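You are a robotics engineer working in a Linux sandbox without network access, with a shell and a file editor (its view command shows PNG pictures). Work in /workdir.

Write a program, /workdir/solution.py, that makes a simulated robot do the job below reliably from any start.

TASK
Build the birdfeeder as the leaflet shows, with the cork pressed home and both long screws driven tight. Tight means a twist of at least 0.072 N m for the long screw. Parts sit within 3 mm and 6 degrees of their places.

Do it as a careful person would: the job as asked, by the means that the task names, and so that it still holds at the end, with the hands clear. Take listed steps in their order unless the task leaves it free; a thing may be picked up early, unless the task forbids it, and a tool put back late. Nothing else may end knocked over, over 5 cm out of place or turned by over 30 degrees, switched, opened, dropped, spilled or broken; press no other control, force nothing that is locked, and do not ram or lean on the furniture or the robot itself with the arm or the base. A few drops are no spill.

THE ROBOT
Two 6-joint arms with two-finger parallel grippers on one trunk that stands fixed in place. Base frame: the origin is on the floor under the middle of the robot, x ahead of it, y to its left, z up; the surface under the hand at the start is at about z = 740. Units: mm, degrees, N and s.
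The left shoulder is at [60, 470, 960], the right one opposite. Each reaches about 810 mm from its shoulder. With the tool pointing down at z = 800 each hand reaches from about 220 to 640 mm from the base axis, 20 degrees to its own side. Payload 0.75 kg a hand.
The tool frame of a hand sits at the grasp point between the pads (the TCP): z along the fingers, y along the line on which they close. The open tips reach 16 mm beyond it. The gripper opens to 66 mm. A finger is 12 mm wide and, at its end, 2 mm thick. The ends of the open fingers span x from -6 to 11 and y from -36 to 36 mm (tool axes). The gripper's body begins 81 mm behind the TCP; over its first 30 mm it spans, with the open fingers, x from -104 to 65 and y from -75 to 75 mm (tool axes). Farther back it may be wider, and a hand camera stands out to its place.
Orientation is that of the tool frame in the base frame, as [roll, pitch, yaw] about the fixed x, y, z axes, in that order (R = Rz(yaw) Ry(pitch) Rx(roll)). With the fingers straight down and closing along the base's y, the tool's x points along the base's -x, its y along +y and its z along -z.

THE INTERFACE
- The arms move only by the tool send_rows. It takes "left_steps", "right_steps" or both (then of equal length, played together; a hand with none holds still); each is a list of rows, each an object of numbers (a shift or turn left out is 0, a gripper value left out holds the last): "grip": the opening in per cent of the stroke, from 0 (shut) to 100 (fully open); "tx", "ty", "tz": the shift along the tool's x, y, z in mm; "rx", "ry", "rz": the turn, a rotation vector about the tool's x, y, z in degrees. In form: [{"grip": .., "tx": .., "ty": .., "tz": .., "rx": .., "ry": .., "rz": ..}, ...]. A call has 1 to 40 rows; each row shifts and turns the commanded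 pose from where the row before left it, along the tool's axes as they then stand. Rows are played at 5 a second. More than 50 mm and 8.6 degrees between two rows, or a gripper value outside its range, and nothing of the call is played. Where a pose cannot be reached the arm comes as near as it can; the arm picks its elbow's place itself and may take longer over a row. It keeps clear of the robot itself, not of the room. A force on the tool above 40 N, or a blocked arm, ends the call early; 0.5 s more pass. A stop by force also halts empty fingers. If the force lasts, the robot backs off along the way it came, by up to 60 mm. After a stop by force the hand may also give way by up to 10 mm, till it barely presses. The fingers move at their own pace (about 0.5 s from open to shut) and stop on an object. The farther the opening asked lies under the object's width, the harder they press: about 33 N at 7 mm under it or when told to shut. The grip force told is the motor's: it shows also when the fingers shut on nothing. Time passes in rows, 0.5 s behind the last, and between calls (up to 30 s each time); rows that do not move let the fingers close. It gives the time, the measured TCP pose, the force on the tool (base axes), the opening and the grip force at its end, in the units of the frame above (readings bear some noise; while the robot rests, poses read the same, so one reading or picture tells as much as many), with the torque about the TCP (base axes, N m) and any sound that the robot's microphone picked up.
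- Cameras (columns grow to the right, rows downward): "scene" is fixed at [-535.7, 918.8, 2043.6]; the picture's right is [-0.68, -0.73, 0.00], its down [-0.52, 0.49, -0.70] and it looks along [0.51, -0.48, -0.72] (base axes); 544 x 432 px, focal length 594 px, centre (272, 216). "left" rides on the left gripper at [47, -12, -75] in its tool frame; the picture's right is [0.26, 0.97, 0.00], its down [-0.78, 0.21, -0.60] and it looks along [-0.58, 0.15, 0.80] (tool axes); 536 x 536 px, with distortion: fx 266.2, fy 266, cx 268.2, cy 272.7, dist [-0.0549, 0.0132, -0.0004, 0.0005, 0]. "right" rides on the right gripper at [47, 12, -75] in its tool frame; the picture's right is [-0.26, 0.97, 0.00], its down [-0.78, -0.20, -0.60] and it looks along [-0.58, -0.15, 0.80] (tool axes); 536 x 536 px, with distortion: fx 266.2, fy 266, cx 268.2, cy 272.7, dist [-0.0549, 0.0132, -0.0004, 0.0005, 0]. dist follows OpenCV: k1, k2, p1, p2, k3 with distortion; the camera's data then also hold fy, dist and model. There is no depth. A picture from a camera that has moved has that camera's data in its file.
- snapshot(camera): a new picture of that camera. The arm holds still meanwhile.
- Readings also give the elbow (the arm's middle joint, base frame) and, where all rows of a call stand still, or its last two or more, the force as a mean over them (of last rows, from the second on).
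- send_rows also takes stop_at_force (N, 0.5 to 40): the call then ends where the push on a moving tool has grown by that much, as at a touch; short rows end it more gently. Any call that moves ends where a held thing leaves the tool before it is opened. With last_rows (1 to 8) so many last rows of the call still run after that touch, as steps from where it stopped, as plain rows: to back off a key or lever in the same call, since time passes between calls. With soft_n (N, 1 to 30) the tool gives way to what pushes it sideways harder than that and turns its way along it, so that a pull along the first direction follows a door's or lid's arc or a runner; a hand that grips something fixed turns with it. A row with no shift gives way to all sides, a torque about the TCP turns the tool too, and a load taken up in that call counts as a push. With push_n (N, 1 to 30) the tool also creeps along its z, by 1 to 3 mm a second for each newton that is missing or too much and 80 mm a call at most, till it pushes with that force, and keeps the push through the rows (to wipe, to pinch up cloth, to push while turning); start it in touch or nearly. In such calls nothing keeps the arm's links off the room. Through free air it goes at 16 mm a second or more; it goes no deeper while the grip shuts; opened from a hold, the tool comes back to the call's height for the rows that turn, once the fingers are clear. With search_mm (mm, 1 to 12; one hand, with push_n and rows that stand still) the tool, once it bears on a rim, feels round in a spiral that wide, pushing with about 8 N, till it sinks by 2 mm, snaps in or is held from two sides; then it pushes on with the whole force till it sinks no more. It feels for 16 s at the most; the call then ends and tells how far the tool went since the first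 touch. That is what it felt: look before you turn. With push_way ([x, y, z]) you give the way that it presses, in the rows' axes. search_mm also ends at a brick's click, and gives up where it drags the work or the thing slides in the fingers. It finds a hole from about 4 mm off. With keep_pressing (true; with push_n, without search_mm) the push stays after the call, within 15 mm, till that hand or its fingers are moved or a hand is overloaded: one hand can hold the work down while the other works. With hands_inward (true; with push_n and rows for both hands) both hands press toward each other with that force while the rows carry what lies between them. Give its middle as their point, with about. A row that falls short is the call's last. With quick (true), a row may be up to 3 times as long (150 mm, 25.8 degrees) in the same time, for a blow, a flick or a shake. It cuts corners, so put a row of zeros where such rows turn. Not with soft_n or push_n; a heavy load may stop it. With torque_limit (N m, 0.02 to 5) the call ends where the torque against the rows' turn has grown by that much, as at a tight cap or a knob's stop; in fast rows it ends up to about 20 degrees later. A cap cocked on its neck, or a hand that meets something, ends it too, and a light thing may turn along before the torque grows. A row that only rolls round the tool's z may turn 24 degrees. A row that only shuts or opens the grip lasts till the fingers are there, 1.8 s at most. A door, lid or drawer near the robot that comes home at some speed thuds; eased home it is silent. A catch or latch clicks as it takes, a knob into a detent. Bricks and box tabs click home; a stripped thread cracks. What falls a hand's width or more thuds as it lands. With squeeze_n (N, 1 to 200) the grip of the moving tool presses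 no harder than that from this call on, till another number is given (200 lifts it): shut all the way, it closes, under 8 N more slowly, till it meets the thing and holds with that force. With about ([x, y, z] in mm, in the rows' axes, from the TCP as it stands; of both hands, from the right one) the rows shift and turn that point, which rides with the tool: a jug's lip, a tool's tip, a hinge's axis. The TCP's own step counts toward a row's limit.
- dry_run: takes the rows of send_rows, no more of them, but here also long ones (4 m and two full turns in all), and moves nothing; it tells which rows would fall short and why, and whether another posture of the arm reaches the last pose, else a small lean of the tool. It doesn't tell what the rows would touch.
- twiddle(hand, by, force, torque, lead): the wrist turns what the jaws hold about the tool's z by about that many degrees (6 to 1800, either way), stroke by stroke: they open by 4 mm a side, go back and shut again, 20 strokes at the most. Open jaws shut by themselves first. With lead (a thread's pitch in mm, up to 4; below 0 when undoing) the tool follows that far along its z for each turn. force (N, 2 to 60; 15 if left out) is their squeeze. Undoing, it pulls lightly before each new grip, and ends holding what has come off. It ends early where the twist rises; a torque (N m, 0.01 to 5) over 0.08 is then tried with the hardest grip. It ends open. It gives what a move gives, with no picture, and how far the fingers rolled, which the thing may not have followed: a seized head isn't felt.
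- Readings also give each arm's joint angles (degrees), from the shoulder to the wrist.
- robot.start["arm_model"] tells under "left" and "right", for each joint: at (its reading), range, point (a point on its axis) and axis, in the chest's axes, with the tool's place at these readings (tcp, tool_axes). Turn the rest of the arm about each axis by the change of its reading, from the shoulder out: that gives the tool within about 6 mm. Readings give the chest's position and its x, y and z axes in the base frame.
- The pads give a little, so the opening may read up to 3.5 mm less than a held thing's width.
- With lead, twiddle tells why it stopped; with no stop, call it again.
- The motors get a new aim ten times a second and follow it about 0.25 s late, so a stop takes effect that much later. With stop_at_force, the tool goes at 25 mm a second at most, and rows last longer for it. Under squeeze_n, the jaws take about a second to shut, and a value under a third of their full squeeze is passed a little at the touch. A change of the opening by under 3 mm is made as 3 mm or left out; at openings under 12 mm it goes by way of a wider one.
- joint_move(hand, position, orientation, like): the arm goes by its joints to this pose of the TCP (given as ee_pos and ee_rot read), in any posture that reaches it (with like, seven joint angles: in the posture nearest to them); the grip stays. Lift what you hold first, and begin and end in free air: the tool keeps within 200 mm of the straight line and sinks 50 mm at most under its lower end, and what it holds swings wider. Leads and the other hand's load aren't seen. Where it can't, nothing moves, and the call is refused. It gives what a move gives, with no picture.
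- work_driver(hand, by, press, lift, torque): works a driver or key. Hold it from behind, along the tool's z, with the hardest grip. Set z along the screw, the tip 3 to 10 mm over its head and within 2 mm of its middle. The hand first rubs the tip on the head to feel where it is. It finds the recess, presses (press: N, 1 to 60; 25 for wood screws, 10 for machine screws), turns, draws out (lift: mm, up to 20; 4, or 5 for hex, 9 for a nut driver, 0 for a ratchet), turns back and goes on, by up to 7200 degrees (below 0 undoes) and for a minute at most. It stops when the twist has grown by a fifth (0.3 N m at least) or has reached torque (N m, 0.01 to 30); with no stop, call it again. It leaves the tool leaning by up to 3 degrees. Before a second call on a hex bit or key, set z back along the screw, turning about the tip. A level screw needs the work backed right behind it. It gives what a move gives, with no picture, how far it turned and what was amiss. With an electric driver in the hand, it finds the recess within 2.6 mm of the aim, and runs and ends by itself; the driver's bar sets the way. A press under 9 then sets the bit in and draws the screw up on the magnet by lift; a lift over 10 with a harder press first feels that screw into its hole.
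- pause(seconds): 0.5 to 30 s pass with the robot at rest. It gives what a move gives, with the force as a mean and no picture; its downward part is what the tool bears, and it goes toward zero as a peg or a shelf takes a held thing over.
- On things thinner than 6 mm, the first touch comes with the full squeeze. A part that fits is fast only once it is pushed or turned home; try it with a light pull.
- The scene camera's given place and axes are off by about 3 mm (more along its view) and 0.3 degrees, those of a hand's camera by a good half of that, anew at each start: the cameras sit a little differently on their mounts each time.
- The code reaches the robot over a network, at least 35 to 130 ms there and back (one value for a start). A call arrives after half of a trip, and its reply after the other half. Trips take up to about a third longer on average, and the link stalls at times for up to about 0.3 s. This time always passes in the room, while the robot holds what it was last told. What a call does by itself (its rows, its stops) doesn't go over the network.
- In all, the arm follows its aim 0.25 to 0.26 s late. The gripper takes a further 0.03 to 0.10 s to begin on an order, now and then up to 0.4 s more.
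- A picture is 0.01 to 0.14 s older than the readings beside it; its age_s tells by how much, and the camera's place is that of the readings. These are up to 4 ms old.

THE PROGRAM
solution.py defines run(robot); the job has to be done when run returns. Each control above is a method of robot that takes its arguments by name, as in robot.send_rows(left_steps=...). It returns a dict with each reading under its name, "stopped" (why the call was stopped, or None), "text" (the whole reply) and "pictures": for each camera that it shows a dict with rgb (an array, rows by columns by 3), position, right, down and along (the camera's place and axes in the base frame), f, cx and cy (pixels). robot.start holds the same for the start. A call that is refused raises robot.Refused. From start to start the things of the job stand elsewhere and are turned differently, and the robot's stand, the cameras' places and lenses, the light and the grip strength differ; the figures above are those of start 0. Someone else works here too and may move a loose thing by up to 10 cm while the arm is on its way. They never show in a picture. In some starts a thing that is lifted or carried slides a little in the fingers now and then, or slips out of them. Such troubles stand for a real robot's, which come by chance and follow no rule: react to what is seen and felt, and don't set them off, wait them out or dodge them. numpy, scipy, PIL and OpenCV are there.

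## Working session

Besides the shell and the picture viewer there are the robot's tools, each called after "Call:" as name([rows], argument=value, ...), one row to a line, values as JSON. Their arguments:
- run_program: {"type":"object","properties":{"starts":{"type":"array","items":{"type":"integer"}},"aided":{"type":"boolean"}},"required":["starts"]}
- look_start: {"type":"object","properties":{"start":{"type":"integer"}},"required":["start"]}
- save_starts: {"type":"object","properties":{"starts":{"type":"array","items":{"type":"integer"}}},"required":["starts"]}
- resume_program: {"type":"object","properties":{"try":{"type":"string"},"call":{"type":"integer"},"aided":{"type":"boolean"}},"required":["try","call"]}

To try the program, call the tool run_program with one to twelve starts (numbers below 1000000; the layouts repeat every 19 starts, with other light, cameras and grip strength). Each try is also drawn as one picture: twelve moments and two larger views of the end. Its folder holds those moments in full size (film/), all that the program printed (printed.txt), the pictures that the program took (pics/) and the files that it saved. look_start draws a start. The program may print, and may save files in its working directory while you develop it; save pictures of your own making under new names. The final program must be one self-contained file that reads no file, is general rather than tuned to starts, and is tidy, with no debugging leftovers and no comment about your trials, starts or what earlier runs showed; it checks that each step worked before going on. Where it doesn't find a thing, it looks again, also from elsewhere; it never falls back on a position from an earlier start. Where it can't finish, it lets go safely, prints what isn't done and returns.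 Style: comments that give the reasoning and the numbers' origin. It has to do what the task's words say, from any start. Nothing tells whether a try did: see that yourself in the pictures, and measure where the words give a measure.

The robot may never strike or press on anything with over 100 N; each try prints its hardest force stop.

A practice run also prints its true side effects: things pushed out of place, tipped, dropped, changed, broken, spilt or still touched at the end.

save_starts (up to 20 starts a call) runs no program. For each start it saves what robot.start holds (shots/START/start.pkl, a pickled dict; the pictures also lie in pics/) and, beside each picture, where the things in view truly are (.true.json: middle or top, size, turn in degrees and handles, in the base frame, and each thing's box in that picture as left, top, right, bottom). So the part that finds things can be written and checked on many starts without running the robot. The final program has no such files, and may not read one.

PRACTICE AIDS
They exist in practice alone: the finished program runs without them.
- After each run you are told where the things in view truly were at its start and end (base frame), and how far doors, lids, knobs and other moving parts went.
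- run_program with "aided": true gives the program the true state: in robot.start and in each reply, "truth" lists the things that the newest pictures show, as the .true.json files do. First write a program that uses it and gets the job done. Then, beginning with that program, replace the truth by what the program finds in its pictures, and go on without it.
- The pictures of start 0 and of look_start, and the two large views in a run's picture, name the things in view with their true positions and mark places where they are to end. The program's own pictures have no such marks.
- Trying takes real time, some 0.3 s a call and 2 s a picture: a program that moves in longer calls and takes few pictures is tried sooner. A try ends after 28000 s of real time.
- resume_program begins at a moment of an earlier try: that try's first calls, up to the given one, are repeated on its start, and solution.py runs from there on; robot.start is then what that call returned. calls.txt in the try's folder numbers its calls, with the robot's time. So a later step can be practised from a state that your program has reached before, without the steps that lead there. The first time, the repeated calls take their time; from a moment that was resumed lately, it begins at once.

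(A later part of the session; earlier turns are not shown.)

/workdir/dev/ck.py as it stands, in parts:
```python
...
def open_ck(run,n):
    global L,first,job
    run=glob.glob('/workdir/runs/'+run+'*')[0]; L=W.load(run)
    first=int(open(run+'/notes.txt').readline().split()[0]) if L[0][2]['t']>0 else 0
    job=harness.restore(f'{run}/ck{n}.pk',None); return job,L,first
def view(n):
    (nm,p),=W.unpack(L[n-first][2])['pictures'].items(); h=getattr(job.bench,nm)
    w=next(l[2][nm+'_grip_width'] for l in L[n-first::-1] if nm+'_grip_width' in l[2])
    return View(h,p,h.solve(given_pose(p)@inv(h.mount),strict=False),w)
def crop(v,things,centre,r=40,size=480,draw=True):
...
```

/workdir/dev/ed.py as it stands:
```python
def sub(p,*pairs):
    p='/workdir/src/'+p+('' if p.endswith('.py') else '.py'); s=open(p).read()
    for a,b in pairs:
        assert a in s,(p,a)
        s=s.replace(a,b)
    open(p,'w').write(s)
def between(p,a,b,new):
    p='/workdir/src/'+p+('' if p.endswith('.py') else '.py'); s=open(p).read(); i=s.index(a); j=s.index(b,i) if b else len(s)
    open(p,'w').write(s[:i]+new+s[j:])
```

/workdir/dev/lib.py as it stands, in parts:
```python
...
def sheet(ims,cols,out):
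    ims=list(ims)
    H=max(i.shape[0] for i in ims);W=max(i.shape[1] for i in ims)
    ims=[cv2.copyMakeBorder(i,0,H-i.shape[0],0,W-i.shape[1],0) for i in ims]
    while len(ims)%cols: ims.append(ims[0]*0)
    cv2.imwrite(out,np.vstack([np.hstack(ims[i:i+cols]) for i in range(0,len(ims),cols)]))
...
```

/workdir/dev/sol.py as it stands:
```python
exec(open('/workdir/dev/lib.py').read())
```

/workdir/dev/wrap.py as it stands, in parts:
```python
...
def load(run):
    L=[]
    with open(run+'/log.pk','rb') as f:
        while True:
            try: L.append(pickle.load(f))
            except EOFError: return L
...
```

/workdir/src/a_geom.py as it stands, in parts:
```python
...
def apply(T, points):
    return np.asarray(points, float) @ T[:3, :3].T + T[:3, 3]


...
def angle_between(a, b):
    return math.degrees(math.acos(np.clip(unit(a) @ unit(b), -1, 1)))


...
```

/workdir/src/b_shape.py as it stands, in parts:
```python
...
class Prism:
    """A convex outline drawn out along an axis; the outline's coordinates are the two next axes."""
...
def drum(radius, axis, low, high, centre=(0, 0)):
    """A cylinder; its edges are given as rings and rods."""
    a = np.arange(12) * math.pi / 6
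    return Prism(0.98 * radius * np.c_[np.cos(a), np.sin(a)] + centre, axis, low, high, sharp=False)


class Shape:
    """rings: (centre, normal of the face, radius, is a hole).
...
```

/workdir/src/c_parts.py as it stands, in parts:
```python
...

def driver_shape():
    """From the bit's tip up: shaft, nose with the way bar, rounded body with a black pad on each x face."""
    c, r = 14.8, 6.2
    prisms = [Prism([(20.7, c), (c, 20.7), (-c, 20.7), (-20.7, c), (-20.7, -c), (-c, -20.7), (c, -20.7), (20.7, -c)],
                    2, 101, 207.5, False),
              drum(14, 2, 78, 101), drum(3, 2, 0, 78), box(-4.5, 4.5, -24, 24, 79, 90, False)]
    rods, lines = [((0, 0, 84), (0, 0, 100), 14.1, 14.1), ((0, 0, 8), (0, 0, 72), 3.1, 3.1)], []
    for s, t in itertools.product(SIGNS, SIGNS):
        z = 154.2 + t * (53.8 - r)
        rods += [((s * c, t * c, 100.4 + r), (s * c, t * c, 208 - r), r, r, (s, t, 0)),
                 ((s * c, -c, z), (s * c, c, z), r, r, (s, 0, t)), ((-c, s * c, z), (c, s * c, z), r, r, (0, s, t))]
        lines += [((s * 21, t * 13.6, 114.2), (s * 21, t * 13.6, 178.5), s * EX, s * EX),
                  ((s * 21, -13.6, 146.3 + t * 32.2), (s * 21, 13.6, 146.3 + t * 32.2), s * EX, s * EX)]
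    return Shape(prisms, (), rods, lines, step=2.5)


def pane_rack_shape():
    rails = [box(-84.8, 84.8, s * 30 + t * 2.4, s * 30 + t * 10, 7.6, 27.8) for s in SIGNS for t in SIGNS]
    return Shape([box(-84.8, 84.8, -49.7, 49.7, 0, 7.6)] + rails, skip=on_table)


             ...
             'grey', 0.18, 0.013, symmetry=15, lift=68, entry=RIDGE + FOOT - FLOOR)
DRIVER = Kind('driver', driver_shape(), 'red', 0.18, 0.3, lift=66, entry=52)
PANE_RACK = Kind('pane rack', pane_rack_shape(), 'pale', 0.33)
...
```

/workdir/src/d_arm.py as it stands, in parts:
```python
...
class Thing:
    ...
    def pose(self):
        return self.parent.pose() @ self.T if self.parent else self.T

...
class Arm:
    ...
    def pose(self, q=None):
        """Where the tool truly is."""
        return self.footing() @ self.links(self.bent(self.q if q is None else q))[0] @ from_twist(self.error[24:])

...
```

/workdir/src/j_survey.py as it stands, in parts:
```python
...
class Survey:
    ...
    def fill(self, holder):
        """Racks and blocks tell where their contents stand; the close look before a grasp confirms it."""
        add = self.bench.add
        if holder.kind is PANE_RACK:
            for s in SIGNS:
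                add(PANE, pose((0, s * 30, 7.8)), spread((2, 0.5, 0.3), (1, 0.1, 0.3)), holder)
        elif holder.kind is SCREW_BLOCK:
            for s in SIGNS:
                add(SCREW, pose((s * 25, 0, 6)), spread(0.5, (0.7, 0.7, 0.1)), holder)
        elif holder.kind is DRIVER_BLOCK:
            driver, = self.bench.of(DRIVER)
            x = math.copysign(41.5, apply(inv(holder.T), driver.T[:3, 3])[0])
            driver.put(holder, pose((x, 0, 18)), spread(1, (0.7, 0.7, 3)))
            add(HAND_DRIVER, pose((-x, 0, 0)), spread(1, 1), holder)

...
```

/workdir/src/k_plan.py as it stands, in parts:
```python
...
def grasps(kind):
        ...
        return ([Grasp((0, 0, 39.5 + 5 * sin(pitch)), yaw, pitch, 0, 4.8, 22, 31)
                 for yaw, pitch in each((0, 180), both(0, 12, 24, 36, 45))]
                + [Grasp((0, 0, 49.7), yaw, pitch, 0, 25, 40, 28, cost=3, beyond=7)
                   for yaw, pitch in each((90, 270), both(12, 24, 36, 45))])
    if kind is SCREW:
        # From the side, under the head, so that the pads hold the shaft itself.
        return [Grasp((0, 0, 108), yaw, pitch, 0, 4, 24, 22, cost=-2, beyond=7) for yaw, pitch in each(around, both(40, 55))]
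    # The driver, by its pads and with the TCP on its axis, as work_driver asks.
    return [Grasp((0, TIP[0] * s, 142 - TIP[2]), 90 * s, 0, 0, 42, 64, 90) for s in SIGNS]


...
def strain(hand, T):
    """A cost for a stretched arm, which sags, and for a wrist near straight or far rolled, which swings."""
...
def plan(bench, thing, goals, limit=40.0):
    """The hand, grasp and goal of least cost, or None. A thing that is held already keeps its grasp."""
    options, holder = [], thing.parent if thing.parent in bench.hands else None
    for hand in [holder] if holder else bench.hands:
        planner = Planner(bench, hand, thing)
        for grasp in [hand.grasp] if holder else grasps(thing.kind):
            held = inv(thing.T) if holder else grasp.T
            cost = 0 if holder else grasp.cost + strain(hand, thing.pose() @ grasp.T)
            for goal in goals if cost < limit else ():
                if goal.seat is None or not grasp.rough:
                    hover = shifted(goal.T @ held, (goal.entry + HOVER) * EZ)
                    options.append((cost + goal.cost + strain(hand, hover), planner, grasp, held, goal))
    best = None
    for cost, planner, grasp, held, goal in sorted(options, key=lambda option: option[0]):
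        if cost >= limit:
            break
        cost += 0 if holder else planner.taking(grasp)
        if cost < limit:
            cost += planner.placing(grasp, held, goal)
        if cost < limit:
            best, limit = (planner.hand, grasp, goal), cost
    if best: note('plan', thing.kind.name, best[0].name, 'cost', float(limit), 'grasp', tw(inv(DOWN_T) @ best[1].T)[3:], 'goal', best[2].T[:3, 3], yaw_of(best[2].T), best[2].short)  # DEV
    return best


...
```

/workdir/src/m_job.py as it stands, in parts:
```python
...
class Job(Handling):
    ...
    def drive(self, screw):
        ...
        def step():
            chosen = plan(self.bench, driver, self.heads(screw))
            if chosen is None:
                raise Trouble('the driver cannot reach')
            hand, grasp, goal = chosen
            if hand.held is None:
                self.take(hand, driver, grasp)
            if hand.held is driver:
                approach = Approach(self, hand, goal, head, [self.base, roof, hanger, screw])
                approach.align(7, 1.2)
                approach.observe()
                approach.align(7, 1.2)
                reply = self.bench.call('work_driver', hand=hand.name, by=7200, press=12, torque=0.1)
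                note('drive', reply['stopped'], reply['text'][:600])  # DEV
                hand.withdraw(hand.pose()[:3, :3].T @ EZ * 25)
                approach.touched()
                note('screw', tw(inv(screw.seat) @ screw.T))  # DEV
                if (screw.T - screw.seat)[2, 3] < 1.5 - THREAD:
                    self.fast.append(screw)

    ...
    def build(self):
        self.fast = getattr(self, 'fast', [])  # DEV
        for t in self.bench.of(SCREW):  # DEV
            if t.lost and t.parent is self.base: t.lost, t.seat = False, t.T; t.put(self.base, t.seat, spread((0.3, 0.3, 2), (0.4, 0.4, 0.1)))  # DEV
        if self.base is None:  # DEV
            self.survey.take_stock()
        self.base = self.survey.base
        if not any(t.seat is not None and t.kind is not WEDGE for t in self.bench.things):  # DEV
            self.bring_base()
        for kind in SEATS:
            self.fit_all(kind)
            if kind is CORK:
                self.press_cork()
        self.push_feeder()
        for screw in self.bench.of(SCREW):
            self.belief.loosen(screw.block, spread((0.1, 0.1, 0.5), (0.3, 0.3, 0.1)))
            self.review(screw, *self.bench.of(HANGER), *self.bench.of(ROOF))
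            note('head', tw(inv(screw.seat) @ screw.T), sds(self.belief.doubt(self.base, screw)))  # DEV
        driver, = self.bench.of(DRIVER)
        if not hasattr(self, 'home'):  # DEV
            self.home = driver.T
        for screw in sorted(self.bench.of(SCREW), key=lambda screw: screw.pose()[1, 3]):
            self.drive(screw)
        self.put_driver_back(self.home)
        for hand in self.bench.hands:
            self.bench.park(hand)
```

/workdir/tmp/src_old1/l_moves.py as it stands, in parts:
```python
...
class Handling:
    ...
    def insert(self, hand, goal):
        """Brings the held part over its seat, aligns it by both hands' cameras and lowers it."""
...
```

```bash
cd /workdir && python - <<'E'
import sys; sys.path.insert(0,'dev')
from wrap import *
L=load('runs/021_start20')
for n in (492,494,499,503,515):
    for t in L[n-475][2]['truth']:
        if 'electric' in t['name'] or 'long' in t['name'] or 'way' in t['name']: print(n,{k:v for k,v in t.items() if k!='box'})
E
cat > tmp/t1.py <<'E'
import sys; sys.path.insert(0,'/workdir/dev')
import ck; from ck import *
job,L,first=open_ck('021',517); b=job.bench
s=min(b.of(SCREW),key=lambda s:s.pose()[1,3]); c=apply(s.pose(),(0,0,140))
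ims=[crop(view(n),[],c,50,360) for n in (503,506,512,515,520,525,488,490)]
sheet(ims,4,'tmp/a.png')
E
python tmp/t1.py
```

```text
492 {'name': 'long screw', 'centre': [340.0, -47.0, 820.0], 'size': [9.0, 9.0, 132.0], 'yaw': 36.0, 'tilt': 0, 'foot_top_z': [754.0, 886.0]}
492 {'name': 'electric cross screwdriver', 'centre': [529.0, -333.0, 899.0], 'size': [42.0, 42.0, 134.0], 'yaw': -90.0, 'tilt': 0, 'foot_top_z': [832.0, 966.0]}
492 {'name': 'way bar (green end pushed in: it drives in; red: o', 'centre': [524.0, -333.0, 848.0], 'moves': 'slides', 'axis': [-1.0, 0.0, -0.01], 'now': 5.0, 'shut_open': [-5.0, 5.0]}
492 {'name': 'electric cross screwdriver shaft', 'centre': [530.0, -333.0, 795.0], 'moves': 'turns', 'axis': [-0.01, 0.0, 1.0], 'pivot': [530.0, -333.0, 746.0], 'now': 0.0, 'shut_open': [0.0, 360.0]}
494 {'name': 'long screw', 'centre': [340.0, -47.0, 820.0], 'size': [9.0, 9.0, 132.0], 'yaw': 36.0, 'tilt': 0, 'foot_top_z': [754.0, 886.0]}
494 {'name': 'electric cross screwdriver', 'centre': [529.0, -333.0, 899.0], 'size': [42.0, 42.0, 134.0], 'yaw': -90.0, 'tilt': 0, 'foot_top_z': [832.0, 966.0]}
494 {'name': 'way bar (green end pushed in: it drives in; red: o', 'centre': [524.0, -333.0, 848.0], 'moves': 'slides', 'axis': [-1.0, 0.0, -0.01], 'now': 5.0, 'shut_open': [-5.0, 5.0]}
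494 {'name': 'electric cross screwdriver shaft', 'centre': [530.0, -333.0, 795.0], 'moves': 'turns', 'axis': [-0.01, 0.0, 1.0], 'pivot': [530.0, -333.0, 746.0], 'now': 0.0, 'shut_open': [0.0, 360.0]}
499 {'name': 'long screw', 'centre': [340.0, -47.0, 820.0], 'size': [9.0, 9.0, 132.0], 'yaw': 36.0, 'tilt': 0, 'foot_top_z': [754.0, 886.0]}
499 {'name': 'electric cross screwdriver', 'centre': [529.0, -333.0, 964.0], 'size': [42.0, 42.0, 134.0], 'yaw': -90.0, 'tilt': 1, 'foot_top_z': [897.0, 1031.0]}
499 {'name': 'way bar (green end pushed in: it drives in; red: o', 'centre': [524.0, -333.0, 914.0], 'moves': 'slides', 'axis': [-1.0, 0.0, -0.01], 'now': 5.0, 'shut_open': [-5.0, 5.0]}
499 {'name': 'electric cross screwdriver shaft', 'centre': [530.0, -333.0, 860.0], 'moves': 'turns', 'axis': [-0.01, 0.0, 1.0], 'pivot': [530.0, -333.0, 811.0], 'now': 0.0, 'shut_open': [0.0, 360.0]}
503 {'name': 'long screw', 'centre': [344.0, -197.0, 820.0], 'size': [9.0, 9.0, 132.0], 'yaw': 1.0, 'tilt': 0, 'foot_top_z': [754.0, 886.0]}
503 {'name': 'long screw', 'centre': [340.0, -47.0, 820.0], 'size': [9.0, 9.0, 132.0], 'yaw': 36.0, 'tilt': 0, 'foot_top_z': [754.0, 886.0]}
503 {'name': 'electric cross screwdriver', 'centre': [343.0, -196.0, 1050.0], 'size': [42.0, 42.0, 134.0], 'yaw': -60.0, 'tilt': 0, 'foot_top_z': [983.0, 1117.0]}
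503 {'name': 'way bar (green end pushed in: it drives in; red: o', 'centre': [339.0, -198.0, 1000.0], 'moves': 'slides', 'axis': [-0.86, -0.51, 0.0], 'now': 5.0, 'shut_open': [-5.0, 5.0]}
503 {'name': 'electric cross screwdriver shaft', 'centre': [343.0, -196.0, 946.0], 'moves': 'turns', 'axis': [0.0, -0.01, 1.0], 'pivot': [343.0, -195.0, 897.0], 'now': 0.0, 'shut_open': [0.0, 360.0]}
515 {'name': 'long screw', 'centre': [344.0, -197.0, 820.0], 'size': [9.0, 9.0, 132.0], 'yaw': -53.0, 'tilt': 0, 'foot_top_z': [754.0, 886.0]}
515 {'name': 'long screw', 'centre': [340.0, -47.0, 820.0], 'size': [9.0, 9.0, 132.0], 'yaw': 36.0, 'tilt': 0, 'foot_top_z': [754.0, 886.0]}
515 {'name': 'electric cross screwdriver', 'centre': [344.0, -196.0, 1036.0], 'size': [42.0, 42.0, 134.0], 'yaw': 120.0, 'tilt': 0, 'foot_top_z': [969.0, 1104.0]}
515 {'name': 'way bar (green end pushed in: it drives in; red: o', 'centre': [349.0, -194.0, 986.0], 'moves': 'slides', 'axis': [0.86, 0.51, 0.0], 'now': 5.0, 'shut_open': [-5.0, 5.0]}
515 {'name': 'electric cross screwdriver shaft', 'centre': [344.0, -197.0, 933.0], 'moves': 'turns', 'axis': [0.0, 0.0, 1.0], 'pivot': [344.0, -197.0, 883.0], 'now': -54.8, 'shut_open': [0.0, 360.0]}
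```

View /workdir/tmp/a.png

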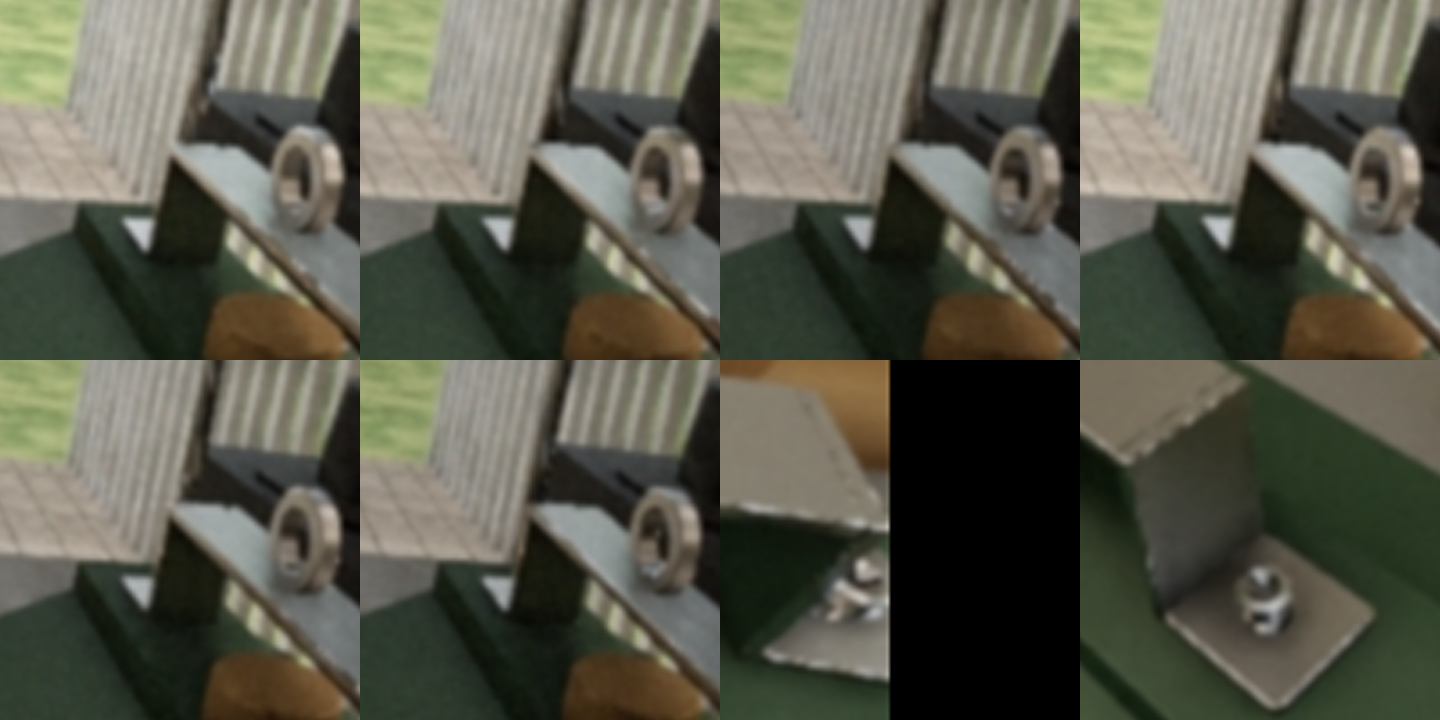

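```bash
cd /workdir && python - <<'E'
exec(open('dev/ed.py').read())
between('c_parts','def driver_shape','def pane_rack_shape','''def driver_shape():
    """From the bit's tip up: shaft, nose with the way bar, rounded body with a black pad on each x face."""
    c, r = 14.8, 6.2
    prisms = [Prism([(20.7, c), (c, 20.7), (-c, 20.7), (-20.7, c), (-20.7, -c), (-c, -20.7), (c, -20.7), (20.7, -c)],
                    2, 113, 219.5, False),
              drum(14, 2, 90, 113), drum(3, 2, 0, 90), box(-4.5, 4.5, -24, 24, 91, 102, False)]
    rods, lines = [((0, 0, 96), (0, 0, 112), 14.1, 14.1), ((0, 0, 20), (0, 0, 84), 3.1, 3.1)], []
    for s, t in itertools.product(SIGNS, SIGNS):
        z = 166.2 + t * (53.8 - r)
        rods += [((s * c, t * c, 112.4 + r), (s * c, t * c, 220 - r), r, r, (s, t, 0)),
                 ((s * c, -c, z), (s * c, c, z), r, r, (s, 0, t)), ((-c, s * c, z), (c, s * c, z), r, r, (0, s, t))]
        lines += [((s * 21, t * 13.6, 126.2), (s * 21, t * 13.6, 190.5), s * EX, s * EX),
                  ((s * 21, -13.6, 158.3 + t * 32.2), (s * 21, 13.6, 158.3 + t * 32.2), s * EX, s * EX)]
    return Shape(prisms, (), rods, lines, step=2.5)


''')
sub('c_parts',('lift=66, entry=52','lift=78, entry=64'))
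sub('j_survey',('driver.put(holder, pose((x, 0, 18))','driver.put(holder, pose((x, 0, 6))'))
sub('k_plan',('142 - TIP[2]','154 - TIP[2]'),
('''                    options.append((cost + goal.cost + strain(hand, hover), planner, grasp, held, goal))
''','''                    swing = angle_between(hover[:3, 0], (thing.pose() @ held)[:3, 0]) / 400
                    options.append((cost + goal.cost + strain(hand, hover) + swing, planner, grasp, held, goal))
'''))
sub('m_job',('press=12, torque=0.1','press=12, lift=4, torque=0.1'),
("""        driver, = self.bench.of(DRIVER)
        if not hasattr""","""        driver, = self.bench.of(DRIVER)
        if driver.T[2, 3] > 15: driver.T = driver.T @ pose((0, 0, -12)); del self.home  # DEV
        if not hasattr"""),
("""        for screw in self.bench.of(SCREW):
            self.belief.loosen""","""        for screw in self.bench.of(SCREW) * (not hasattr(self, 'home')):
            self.belief.loosen"""))
E
grep -n 'DRIVER' src/*.py | grep -v m_job | cut -c1-170; python - <<'E'
import sys; sys.path.insert(0,'/workdir/dev')
from sol import *
print(DRIVER.rests)
E
echo '{"resume":"021_start20/ck490.pk","troubles":3}' > tmp/cfg.json
```

```text
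src/c_parts.py:120:DRIVER = Kind('driver', driver_shape(), 'red', 0.18, 0.3, lift=78, entry=64)
src/c_parts.py:124:DRIVER_BLOCK = Kind('driver block', Shape([box(-96, 96, -32, 32, 0, 70)],
src/c_parts.py:126:HAND_DRIVER = Kind('hand driver', Shape([drum(18, 2, 90, 197), drum(3, 2, 70, 90)]), 'pale', 1.0)
src/j_survey.py:9:STOCK = ((LEAFLET, 1), (ROOF, 1), (DRIVER, 1), (DRIVER_BLOCK, 1), (SCREW_BLOCK, 1), (PERCH_RACK, 1), (GABLE, 2), (WEDGE, 1),
src/j_survey.py:116:        drivers = self.bench.of(DRIVER) if kind is DRIVER_BLOCK else []
src/j_survey.py:155:        elif holder.kind is DRIVER_BLOCK:
src/j_survey.py:156:            driver, = self.bench.of(DRIVER)
src/j_survey.py:159:            add(HAND_DRIVER, pose((-x, 0, 0)), spread(1, 1), holder)
src/j_survey.py:172:                if len(bench.of(kind)) < count and (kind is not DRIVER_BLOCK or bench.of(DRIVER)):
(array([[1., 0., 0., 0.],
       [0., 1., 0., 0.],
       [0., 0., 1., 0.],
       [0., 0., 0., 1.]]),)
```

```bash
cd /workdir && sed -i "s/0.3, lift=78, entry=64)/0.3, lift=78, entry=64, rests=(pose((0, 0, 6)),))/" src/c_parts.py && cat dev/f5.py
```

```text
exec(open('/workdir/dev/sv.py').read())
NOTEF[0]=open('/workdir/tmp/f5_%s.txt'%sys.argv[1],'w')
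for run in sorted(glob.glob('/workdir/runs/012_*'))[int(sys.argv[1])::int(sys.argv[2])]:
    b,V=views_of(run); tr=truths(LAY[layout(run)]); t0=time.time(); Tb=[T for k,T in tr if k is BASE][0]; note(run)
    Survey.draw_outlooks=lambda s,h:[]
    S=Survey(b); out=[]
    for h,p,q in V:
        h.moved_to(q); v=View(h,p,q,66); S.views.append(v)
        if sum(w.arm is h for w in S.views)<=4:
            if not S.sight_base(v): out.append('nobase')
        else: b.measure(v,S.base)
    off=S.base.T[:3,3]-Tb[:3,3]; t1=time.time()
    for kind,count in STOCK:
        for T in S.find(kind,count): S.fill(b.add(kind,T,lying(kind,3,2)))
        if len(b.of(kind))<count: out.append('MISSING '+kind.name)
    for k,U in tr:
        U=shifted(U,off); per=360 if k is GABLE else 180
        e=min([(np.linalg.norm((t.pose()-U)[:3,3]),0 if k.symmetry==15 else wrap(yaw_of(t.pose())-yaw_of(U),per)) for t in b.of(k)],default=(999,0))
        if e[0]>4 or abs(e[1])>3: out.append('%s %.0f %.0f'%(k.name,*e))
    print(run[-2:],'%.1fs %.1fs'%(t1-t0,time.time()-t1),off,b.of(LEAFLET)[0].T[:2,3].round(),out,flush=True)
```

Call:
resume_program(try="021_start20", call=490, aided=true)

```text
start 20: the program ran to its end; ended at 1330 s after 44 calls; force stops 0; side effects: feeder tools power is still touched; picture: runs/022_start20/film.png
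truly, at the start (base frame, mm): feeder base middle [467.0, 62.0, 754.0], turned 90.0 degrees; seed wedge middle [246.0, 108.0, 756.0], turned -82.0 degrees; feeder gable middle [495.0, 433.0, 790.0], turned -121.0 degrees; clear pane middle [460.0, 265.0, 782.0], turned -90.0 degrees; feeder perch middle [261.0, 302.0, 746.0], turned -89.0 degrees; feeder gable middle [364.0, 489.0, 790.0], turned -107.0 degrees; clear pane middle [520.0, 265.0, 782.0], turned -90.0 degrees; feeder perch middle [390.0, 337.0, 746.0], turned -88.0 degrees; green feeder roof middle [312.0, -206.0, 761.0], turned -90.0 degrees; feeder hanger middle [444.0, -233.0, 771.0], turned -96.0 degrees; filler cork middle [489.0, -102.0, 752.0], turned 147.0 degrees; long screw middle [530.0, -160.0, 812.0], turned -90.0 degrees; long screw middle [530.0, -210.0, 812.0], turned -90.0 degrees; electric cross screwdriver middle [529.0, -333.0, 899.0], turned -90.0 degrees; cross screwdriver middle [530.0, -416.0, 841.0], turned -90.0 degrees; leaflet middle [749.0, 279.0, 873.0], turned -100.0 degrees
truly, at the end (base frame, mm): feeder base middle [342.0, -122.0, 754.0], turned 91.0 degrees; seed wedge middle [342.0, -121.0, 772.0], turned -89.0 degrees; feeder gable middle [341.0, -46.0, 806.0], turned -89.0 degrees; feeder perch middle [248.0, -123.0, 756.0], turned 91.0 degrees; feeder gable middle [344.0, -196.0, 806.0], turned 91.0 degrees; clear pane middle [306.0, -122.0, 812.0], turned -89.0 degrees; feeder perch middle [437.0, -119.0, 756.0], turned 91.0 degrees; green feeder roof middle [342.0, -121.0, 853.0], turned -89.0 degrees; feeder hanger middle [343.0, -122.0, 905.0], turned -89.0 degrees; filler cork middle [342.0, -121.0, 874.0], turned -153.0 degrees; long screw middle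 [344.0, -197.0, 820.0], turned 4.0 degrees; long screw middle [340.0, -47.0, 820.0], turned 35.0 degrees; electric cross screwdriver middle [311.0, -233.0, 1042.0], turned -89.0 degrees; way bar (green end pushed in: it drives in; red: o middle [313.0, -223.0, 992.0], slid to 5.0 (shut -5.0, open 5.0); electric cross screwdriver shaft middle [326.0, -213.0, 941.0], turned to -606.9 degrees (shut 0.0, open 360.0); cross screwdriver middle [530.0, -416.0, 841.0], turned -90.0 degrees
truly, parts that move: electric cross screwdriver shaft turns from 0 (shut) to 360 (open) degrees: 0 at the start, -606.9 to 0 on the way, -606.9 at the end; way bar (green end pushed in: it drives in; red: o slides from -5 (shut) to 5 (open) mm: 5 at the start, 5 to 5 on the way, 5 at the end
Traceback (most recent call last):
  File "/workdir/dev/harness.py", line 39, in run
    try: (main or (lambda j: j.run() if hasattr(j,'run') else j.build()))(job)
         ~~~~~~~~~~~~~~~~~~~~~~~~~~~~~~~~~~~~~~~~~~~~~~~~~~~~~~~~~~~~~~~~^^^^^
  File "/workdir/dev/harness.py", line 39, in <lambda>
    try: (main or (lambda j: j.run() if hasattr(j,'run') else j.build()))(job)
                                                              ~~~~~~~^^
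  File "/workdir/src/m_job.py", line 349, in build
    self.drive(screw)
    ~~~~~~~~~~^^^^^^^
  File "/workdir/src/m_job.py", line 314, in drive
    self.persist('driving a screw', lambda: screw in self.fast, step, 3)
    ~~~~~~~~~~~~^^^^^^^^^^^^^^^^^^^^^^^^^^^^^^^^^^^^^^^^^^^^^^^^^^^^^^^^
  File "/workdir/src/m_job.py", line 71, in persist
    raise Trouble(f'gave up on {what}')
sol.Trouble: gave up on driving a screw

calls 534 sim 1330 real 160 cpu 14
```

```bash
cd /workdir && grep -v 'settle\|  see' runs/022_start20/notes.txt | cut -c1-140 | head -70; python - <<'E'
import sys; sys.path.insert(0,'/workdir/dev')
from wrap import *
L=load('/workdir/runs/022_start20')
for i,l in enumerate(L):
    n=i+490; r=l[2]
    if l[0]=='work_driver': print(n,{k:v for k,v in r.items() if not k.startswith('left') and k not in('truth','text','pictures') and 'chest' not in k}); print([x for x in r['text'].split('\n') if not x.startswith(('left','right','chest'))])
    if l[0]=='snapshot':
        print(n,[(t['name'][:4]+t['name'][-5:],t.get('pivot',t['centre']),t.get('yaw',t.get('now')),t.get('tilt')) for t in r.get('truth',[]) if ('electric' in t['name'] or 'long' in t['name'] and t['centre'][1]<-150)])
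E
```

```text
490 1183 ===== driving a screw
490 1183 plan driver right cost 2.49 grasp [ 0. 0. 90.] goal [ 343.9 -199.4 888.1] 90.00 0.00
496 1199 grip driver 41.60 [ 0.16 0.18 1.63 -0.07 0.02 0.02]
499 1210 watch left 9 [1.17 1.25 1.25]
503 1222   off [ 0.2 -1.4 22.2 -0. -0.1 -0.1] sd [0.36 0.43 0.32 0.17 0.15 0.28]
504 1227   go 7 [ 0.79 1.22 0.16 0.13 -0.19 0.01]
505 1228   go 7 [0.49 0.91 0.07 0.24 0.01 0.01]
507 1228   off [ 0.74 0.55 6.83 0.18 -0.04 -0.11] sd [0.28 0.36 0.23 0.15 0.12 0.24]
508 1253 drive the bit has left its recess t: 1253.4
left_ee_pos: [202.0, -143.0, 968.6]
left_ee_rot: [-180.0, 52.4, 149.4]
left_force: [-0.5, -2.3, 0.0]
left_wrist_torque: [0.03, -0.05, -0.02]
left_grip_width: 65.9
left_gripper_force: 0.1
left_joint angles: [89.4, 40.1, 0.0, 61.6, -52.8, 58.3, 79.8]
left_elbow: [62.9, 230.8, 1150.8]
right_ee_pos: [317.0, -232.1, 1022.6]
right_ee_rot: [165.6, 7.3, 173.9]
right_force: [0.2, 1.1, -0.3]
right_wrist_torque: [0.11, -0.16, -0.09]
right_grip_width: 41.6
right_gripper_force: 30.7
right_joint angles: [40.1, -10.9, 0.0, 110.8, 5.3, 64.9, 43.6]
right_elbow: [61.0, -469.1, 1266.0]
chest position: 
511 1255   off [ -7.19 12.19  6.31 -8.83 -11.5  -0.62] sd [0.26 0.3 0.21 0.13 0.11 0.21]
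511 1255 screw [-0.01 -0.01 0.03 0.05 -0.06 -0. ]
511 1255 ===== driving a screw
511 1255 plan driver right cost 0.06 grasp [ 0. 0. 90.] goal [ 344. -199.3 888.1] 90.00 0.00
513 1260 watch left 9 [0.89 1.03 1.1 ]
515 1260   off [ 0.5 -0.2 20.9 -0.1 0. -0.1] sd [0.24 0.29 0.21 0.12 0.1 0.2 ]
516 1265   go 7 [ 0.48 -0.32 0.36 -0.06 -0.  -0.01]
518 1265   off [ 0.17 -0.26 7.15 -0.07 0.03 -0.07] sd [0.21 0.26 0.18 0.11 0.09 0.18]
519 1290 drive the bit has left its recess t: 1290.1
left_ee_pos: [203.2, -142.9, 970.2]
left_ee_rot: [179.9, 52.7, 149.4]
left_force: [-0.3, -3.5, 0.6]
left_wrist_torque: [0.1, 0.06, 0.04]
left_grip_width: 65.9
left_gripper_force: 0.1
left_joint angles: [89.3, 40.0, 0.0, 61.7, -53.1, 58.3, 79.9]
left_elbow: [62.9, 232.1, 1152.1]
right_ee_pos: [317.0, -230.3, 1022.7]
right_ee_rot: [165.9, 7.5, 174.3]
right_force: [-1.8, -0.4, -2.5]
right_wrist_torque: [0.17, -0.22, -0.02]
right_grip_width: 41.6
right_gripper_force: 30.8
right_joint angles: [40.5, -10.7, 0.0, 110.4, 4.9, 65.1, 43.8]
right_elbow: [62.0, -467.9, 1265.9]
chest position: [0
522 1291   off [ -5.67 12.01  5.44 -9.08 -11.25 -0.23] sd [0.21 0.24 0.19 0.1 0.09 0.17]
522 1291 screw [-0.04 -0.07 0.81 0.27 -0.22 0. ]
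522 1291 ===== driving a screw
522 1291 plan driver right cost 0.09 grasp [ 0. 0. 90.] goal [ 344.8 -198.8 888.9] 90.00 0.00
524 1297 watch left 9 [0.89 1.03 1.1 ]
526 1297   off [-0.5 -1.01 19.19 0.03 0.18 0.01] sd [0.2 0.24 0.19 0.1 0.08 0.16]
527 1302   go 7 [ 1.27 -0.48 -0.65 -0.04 -0.07 0.09]
528 1304   go 7 [-0.49 -0.  0.35 0.06 0.02 -0.02]
530 1304   off [-0.53 -0.38 7.17 0.05 -0.03 -0.09] sd [0.19 0.22 0.17 0.09 0.08 0.15]
531 1329 drive the bit has left its recess t: 1328.7
left_ee_pos: [203.2, -142.9, 970.6]
left_ee_rot: [180.0, 52.8, 149.5]
left_force: [0.6, 0.0, 0.0]
left_wrist_torque: [0.04, 0.04, 0.0]
left_grip_width: 65.9
left_gripper_force: 0.1
left_joint angles: [89.3, 39.9, 0.0, 61.7, -53.2, 58.2, 80.0]
left_elbow: [62.9, 232.1, 1152.1]
492 [('longscrew', [344.0, -197.0, 820.0], 1.0, 0), ('elecriver', [529.0, -333.0, 899.0], -90.0, 0)]
494 [('longscrew', [344.0, -197.0, 820.0], 1.0, 0), ('elecriver', [529.0, -333.0, 899.0], -90.0, 0)]
498 [('longscrew', [344.0, -197.0, 820.0], 1.0, 0), ('elecriver', [529.0, -333.0, 976.0], -90.0, 1)]
502 [('longscrew', [344.0, -197.0, 820.0], 1.0, 0), ('elecriver', [345.0, -197.0, 1062.0], -90.0, 0)]
503 [('longscrew', [344.0, -197.0, 820.0], 1.0, 0), ('elecriver', [345.0, -197.0, 1062.0], -90.0, 0), ('elecshaft', [346.0, -196.0, 909.0], 0.0, None)]
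506 [('longscrew', [344.0, -197.0, 820.0], 1.0, 0), ('elecriver', [344.0, -196.0, 1047.0], -90.0, 0), ('elecshaft', [344.0, -195.0, 894.0], 0.0, None)]
507 [('longscrew', [344.0, -197.0, 820.0], 1.0, 0), ('elecriver', [344.0, -196.0, 1047.0], -90.0, 0), ('elecshaft', [344.0, -195.0, 894.0], 0.0, None)]
508 {'stopped': 'the bit has left its recess', 't': 1253.4, 'right_ee_pos': [317.0, -232.1, 1022.6], 'right_ee_rot': [165.6, 7.3, 173.9], 'right_force': [0.2, 1.1, -0.3], 'right_wrist_torque': [0.11, -0.16, -0.09], 'right_grip_width': 41.6, 'right_gripper_force': 30.7, 'right_joint angles': [40.1, -10.9, 0.0, 110.8, 5.3, 64.9, 43.6], 'right_elbow': [61.0, -469.1, 1266.0], 'turned': 0.0}
['t: 1253.4', 'turned: 0.0', 'stopped: the bit has left its recess']
510 [('longscrew', [344.0, -197.0, 820.0], 4.0, 0), ('elecriver', [308.0, -234.0, 1041.0], -89.0, 15), ('elecshaft', [332.0, -203.0, 893.0], -187.3, None)]
511 [('longscrew', [344.0, -197.0, 820.0], 4.0, 0), ('elecriver', [308.0, -234.0, 1042.0], -89.0, 15), ('elecshaft', [332.0, -203.0, 893.0], -187.3, None)]
514 [('longscrew', [344.0, -197.0, 820.0], 4.0, 0), ('elecriver', [344.0, -196.0, 1061.0], -90.0, 0), ('elecshaft', [344.0, -195.0, 908.0], -187.3, None)]
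515 [('longscrew', [344.0, -197.0, 820.0], 4.0, 0), ('elecriver', [344.0, -196.0, 1061.0], -90.0, 0), ('elecshaft', [344.0, -195.0, 908.0], -187.3, None)]
517 [('longscrew', [344.0, -197.0, 820.0], 4.0, 0), ('elecriver', [344.0, -196.0, 1047.0], -90.0, 0), ('elecshaft', [344.0, -196.0, 894.0], -187.3, None)]
518 [('longscrew', [344.0, -197.0, 820.0], 4.0, 0), ('elecriver', [344.0, -196.0, 1047.0], -90.0, 0), ('elecshaft', [344.0, -196.0, 894.0], -187.3, None)]
519 {'stopped': 'the bit has left its recess', 't': 1290.1, 'right_ee_pos': [317.0, -230.3, 1022.7], 'right_ee_rot': [165.9, 7.5, 174.3], 'right_force': [-1.8, -0.4, -2.5], 'right_wrist_torque': [0.17, -0.22, -0.02], 'right_grip_width': 41.6, 'right_gripper_force': 30.8, 'right_joint angles': [40.5, -10.7, 0.0, 110.4, 4.9, 65.1, 43.8], 'right_elbow': [62.0, -467.9, 1265.9], 'turned': 0.0}
['t: 1290.1', 'turned: 0.0', 'stopped: the bit has left its recess']
521 [('longscrew', [344.0, -197.0, 820.0], 4.0, 0), ('elecriver', [308.0, -231.0, 1041.0], -89.0, 15), ('elecshaft', [332.0, -201.0, 893.0], -375.1, None)]
522 [('longscrew', [344.0, -197.0, 820.0], 4.0, 0), ('elecriver', [308.0, -231.0, 1041.0], -89.0, 15), ('elecshaft', [332.0, -201.0, 893.0], -375.1, None)]
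525 [('longscrew', [344.0, -197.0, 820.0], 4.0, 0), ('elecriver', [345.0, -196.0, 1060.0], -90.0, 0), ('elecshaft', [345.0, -196.0, 907.0], -375.1, None)]
526 [('longscrew', [344.0, -197.0, 820.0], 4.0, 0), ('elecriver', [345.0, -196.0, 1060.0], -90.0, 0), ('elecshaft', [345.0, -196.0, 907.0], -375.1, None)]
529 [('longscrew', [344.0, -197.0, 820.0], 4.0, 0), ('elecriver', [345.0, -196.0, 1048.0], -90.0, 0), ('elecshaft', [345.0, -196.0, 895.0], -375.1, None)]
530 [('longscrew', [344.0, -197.0, 820.0], 4.0, 0), ('elecriver', [345.0, -196.0, 1048.0], -90.0, 0), ('elecshaft', [345.0, -196.0, 895.0], -375.1, None)]
531 {'stopped': 'the bit has left its recess', 't': 1328.7, 'right_ee_pos': [319.3, -231.5, 1023.1], 'right_ee_rot': [166.0, 7.3, 174.2], 'right_force': [-1.8, 1.2, -2.7], 'right_wrist_torque': [0.18, -0.27, -0.13], 'right_grip_width': 41.6, 'right_gripper_force': 30.7, 'right_joint angles': [40.0, -10.4, 0.0, 110.1, 5.1, 65.3, 43.3], 'right_elbow': [62.8, -466.8, 1266.2], 'turned': 0.0}
['t: 1328.7', 'turned: 0.0', 'stopped: the bit has left its recess']
533 [('longscrew', [344.0, -197.0, 820.0], 4.0, 0), ('elecriver', [311.0, -233.0, 1042.0], -89.0, 14), ('elecshaft', [333.0, -203.0, 894.0], -606.9, None)]
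534 [('longscrew', [344.0, -197.0, 820.0], 4.0, 0), ('elecriver', [311.0, -233.0, 1042.0], -89.0, 14), ('elecshaft', [333.0, -203.0, 894.0], -606.9, None)]
```

```bash
cd /workdir; ls; ls src dev runs; wc -l src/*
```

```text
dev
pics
runs
shots
solution.py
src
start0
tmp
dev:
__pycache__
c1.py
c2.py
cal.py
ck.py
eba.py
ed.py
f1.py
f2.py
f3.py
f4.py
f5.py
fake.py
fing.py
harness.py
k0.py
k1.py
k2.py
k3.py
k4.py
k5.py
kin0.py
lag2.py
lag3.py
lag4.py
lagfit.py
lib.py
m0.py
m1.py
m2.py
models.py
ov.py
pba.py
pics.py
plantest.py
pt.sh
rect.py
replay.py
sol.py
sv.py
t1.py
t2.py
t3.py
t4.py
t5.py
t6.py
t7.py
t8.py
view0.py
wrap.py
xlib.py

runs:
002_start1
003_start0
004_start5
005_start6
005_start9
006_start5
007_start6
008_start9
009_start1
010_start1
011_start1
012_start19
012_start20
012_start21
012_start22
012_start23
012_start24
012_start25
012_start26
012_start27
012_start28
013_start20
014_start20
015_start20
016_start20
017_start20
018_start20
019_start20
020_start20
021_start20
022_start20

src:
a_geom.py
b_shape.py
c_parts.py
d_arm.py
e_view.py
f_hand.py
g_space.py
h_bench.py
i_find.py
j_survey.py
k_plan.py
l_moves.py
m_job.py
   103 src/a_geom.py
   145 src/b_shape.py
   142 src/c_parts.py
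   254 src/d_arm.py
   228 src/e_view.py
   147 src/f_hand.py
    84 src/g_space.py
   138 src/h_bench.py
   127 src/i_find.py
   194 src/j_survey.py
   203 src/k_plan.py
   332 src/l_moves.py
   352 src/m_job.py
  2449 total
```

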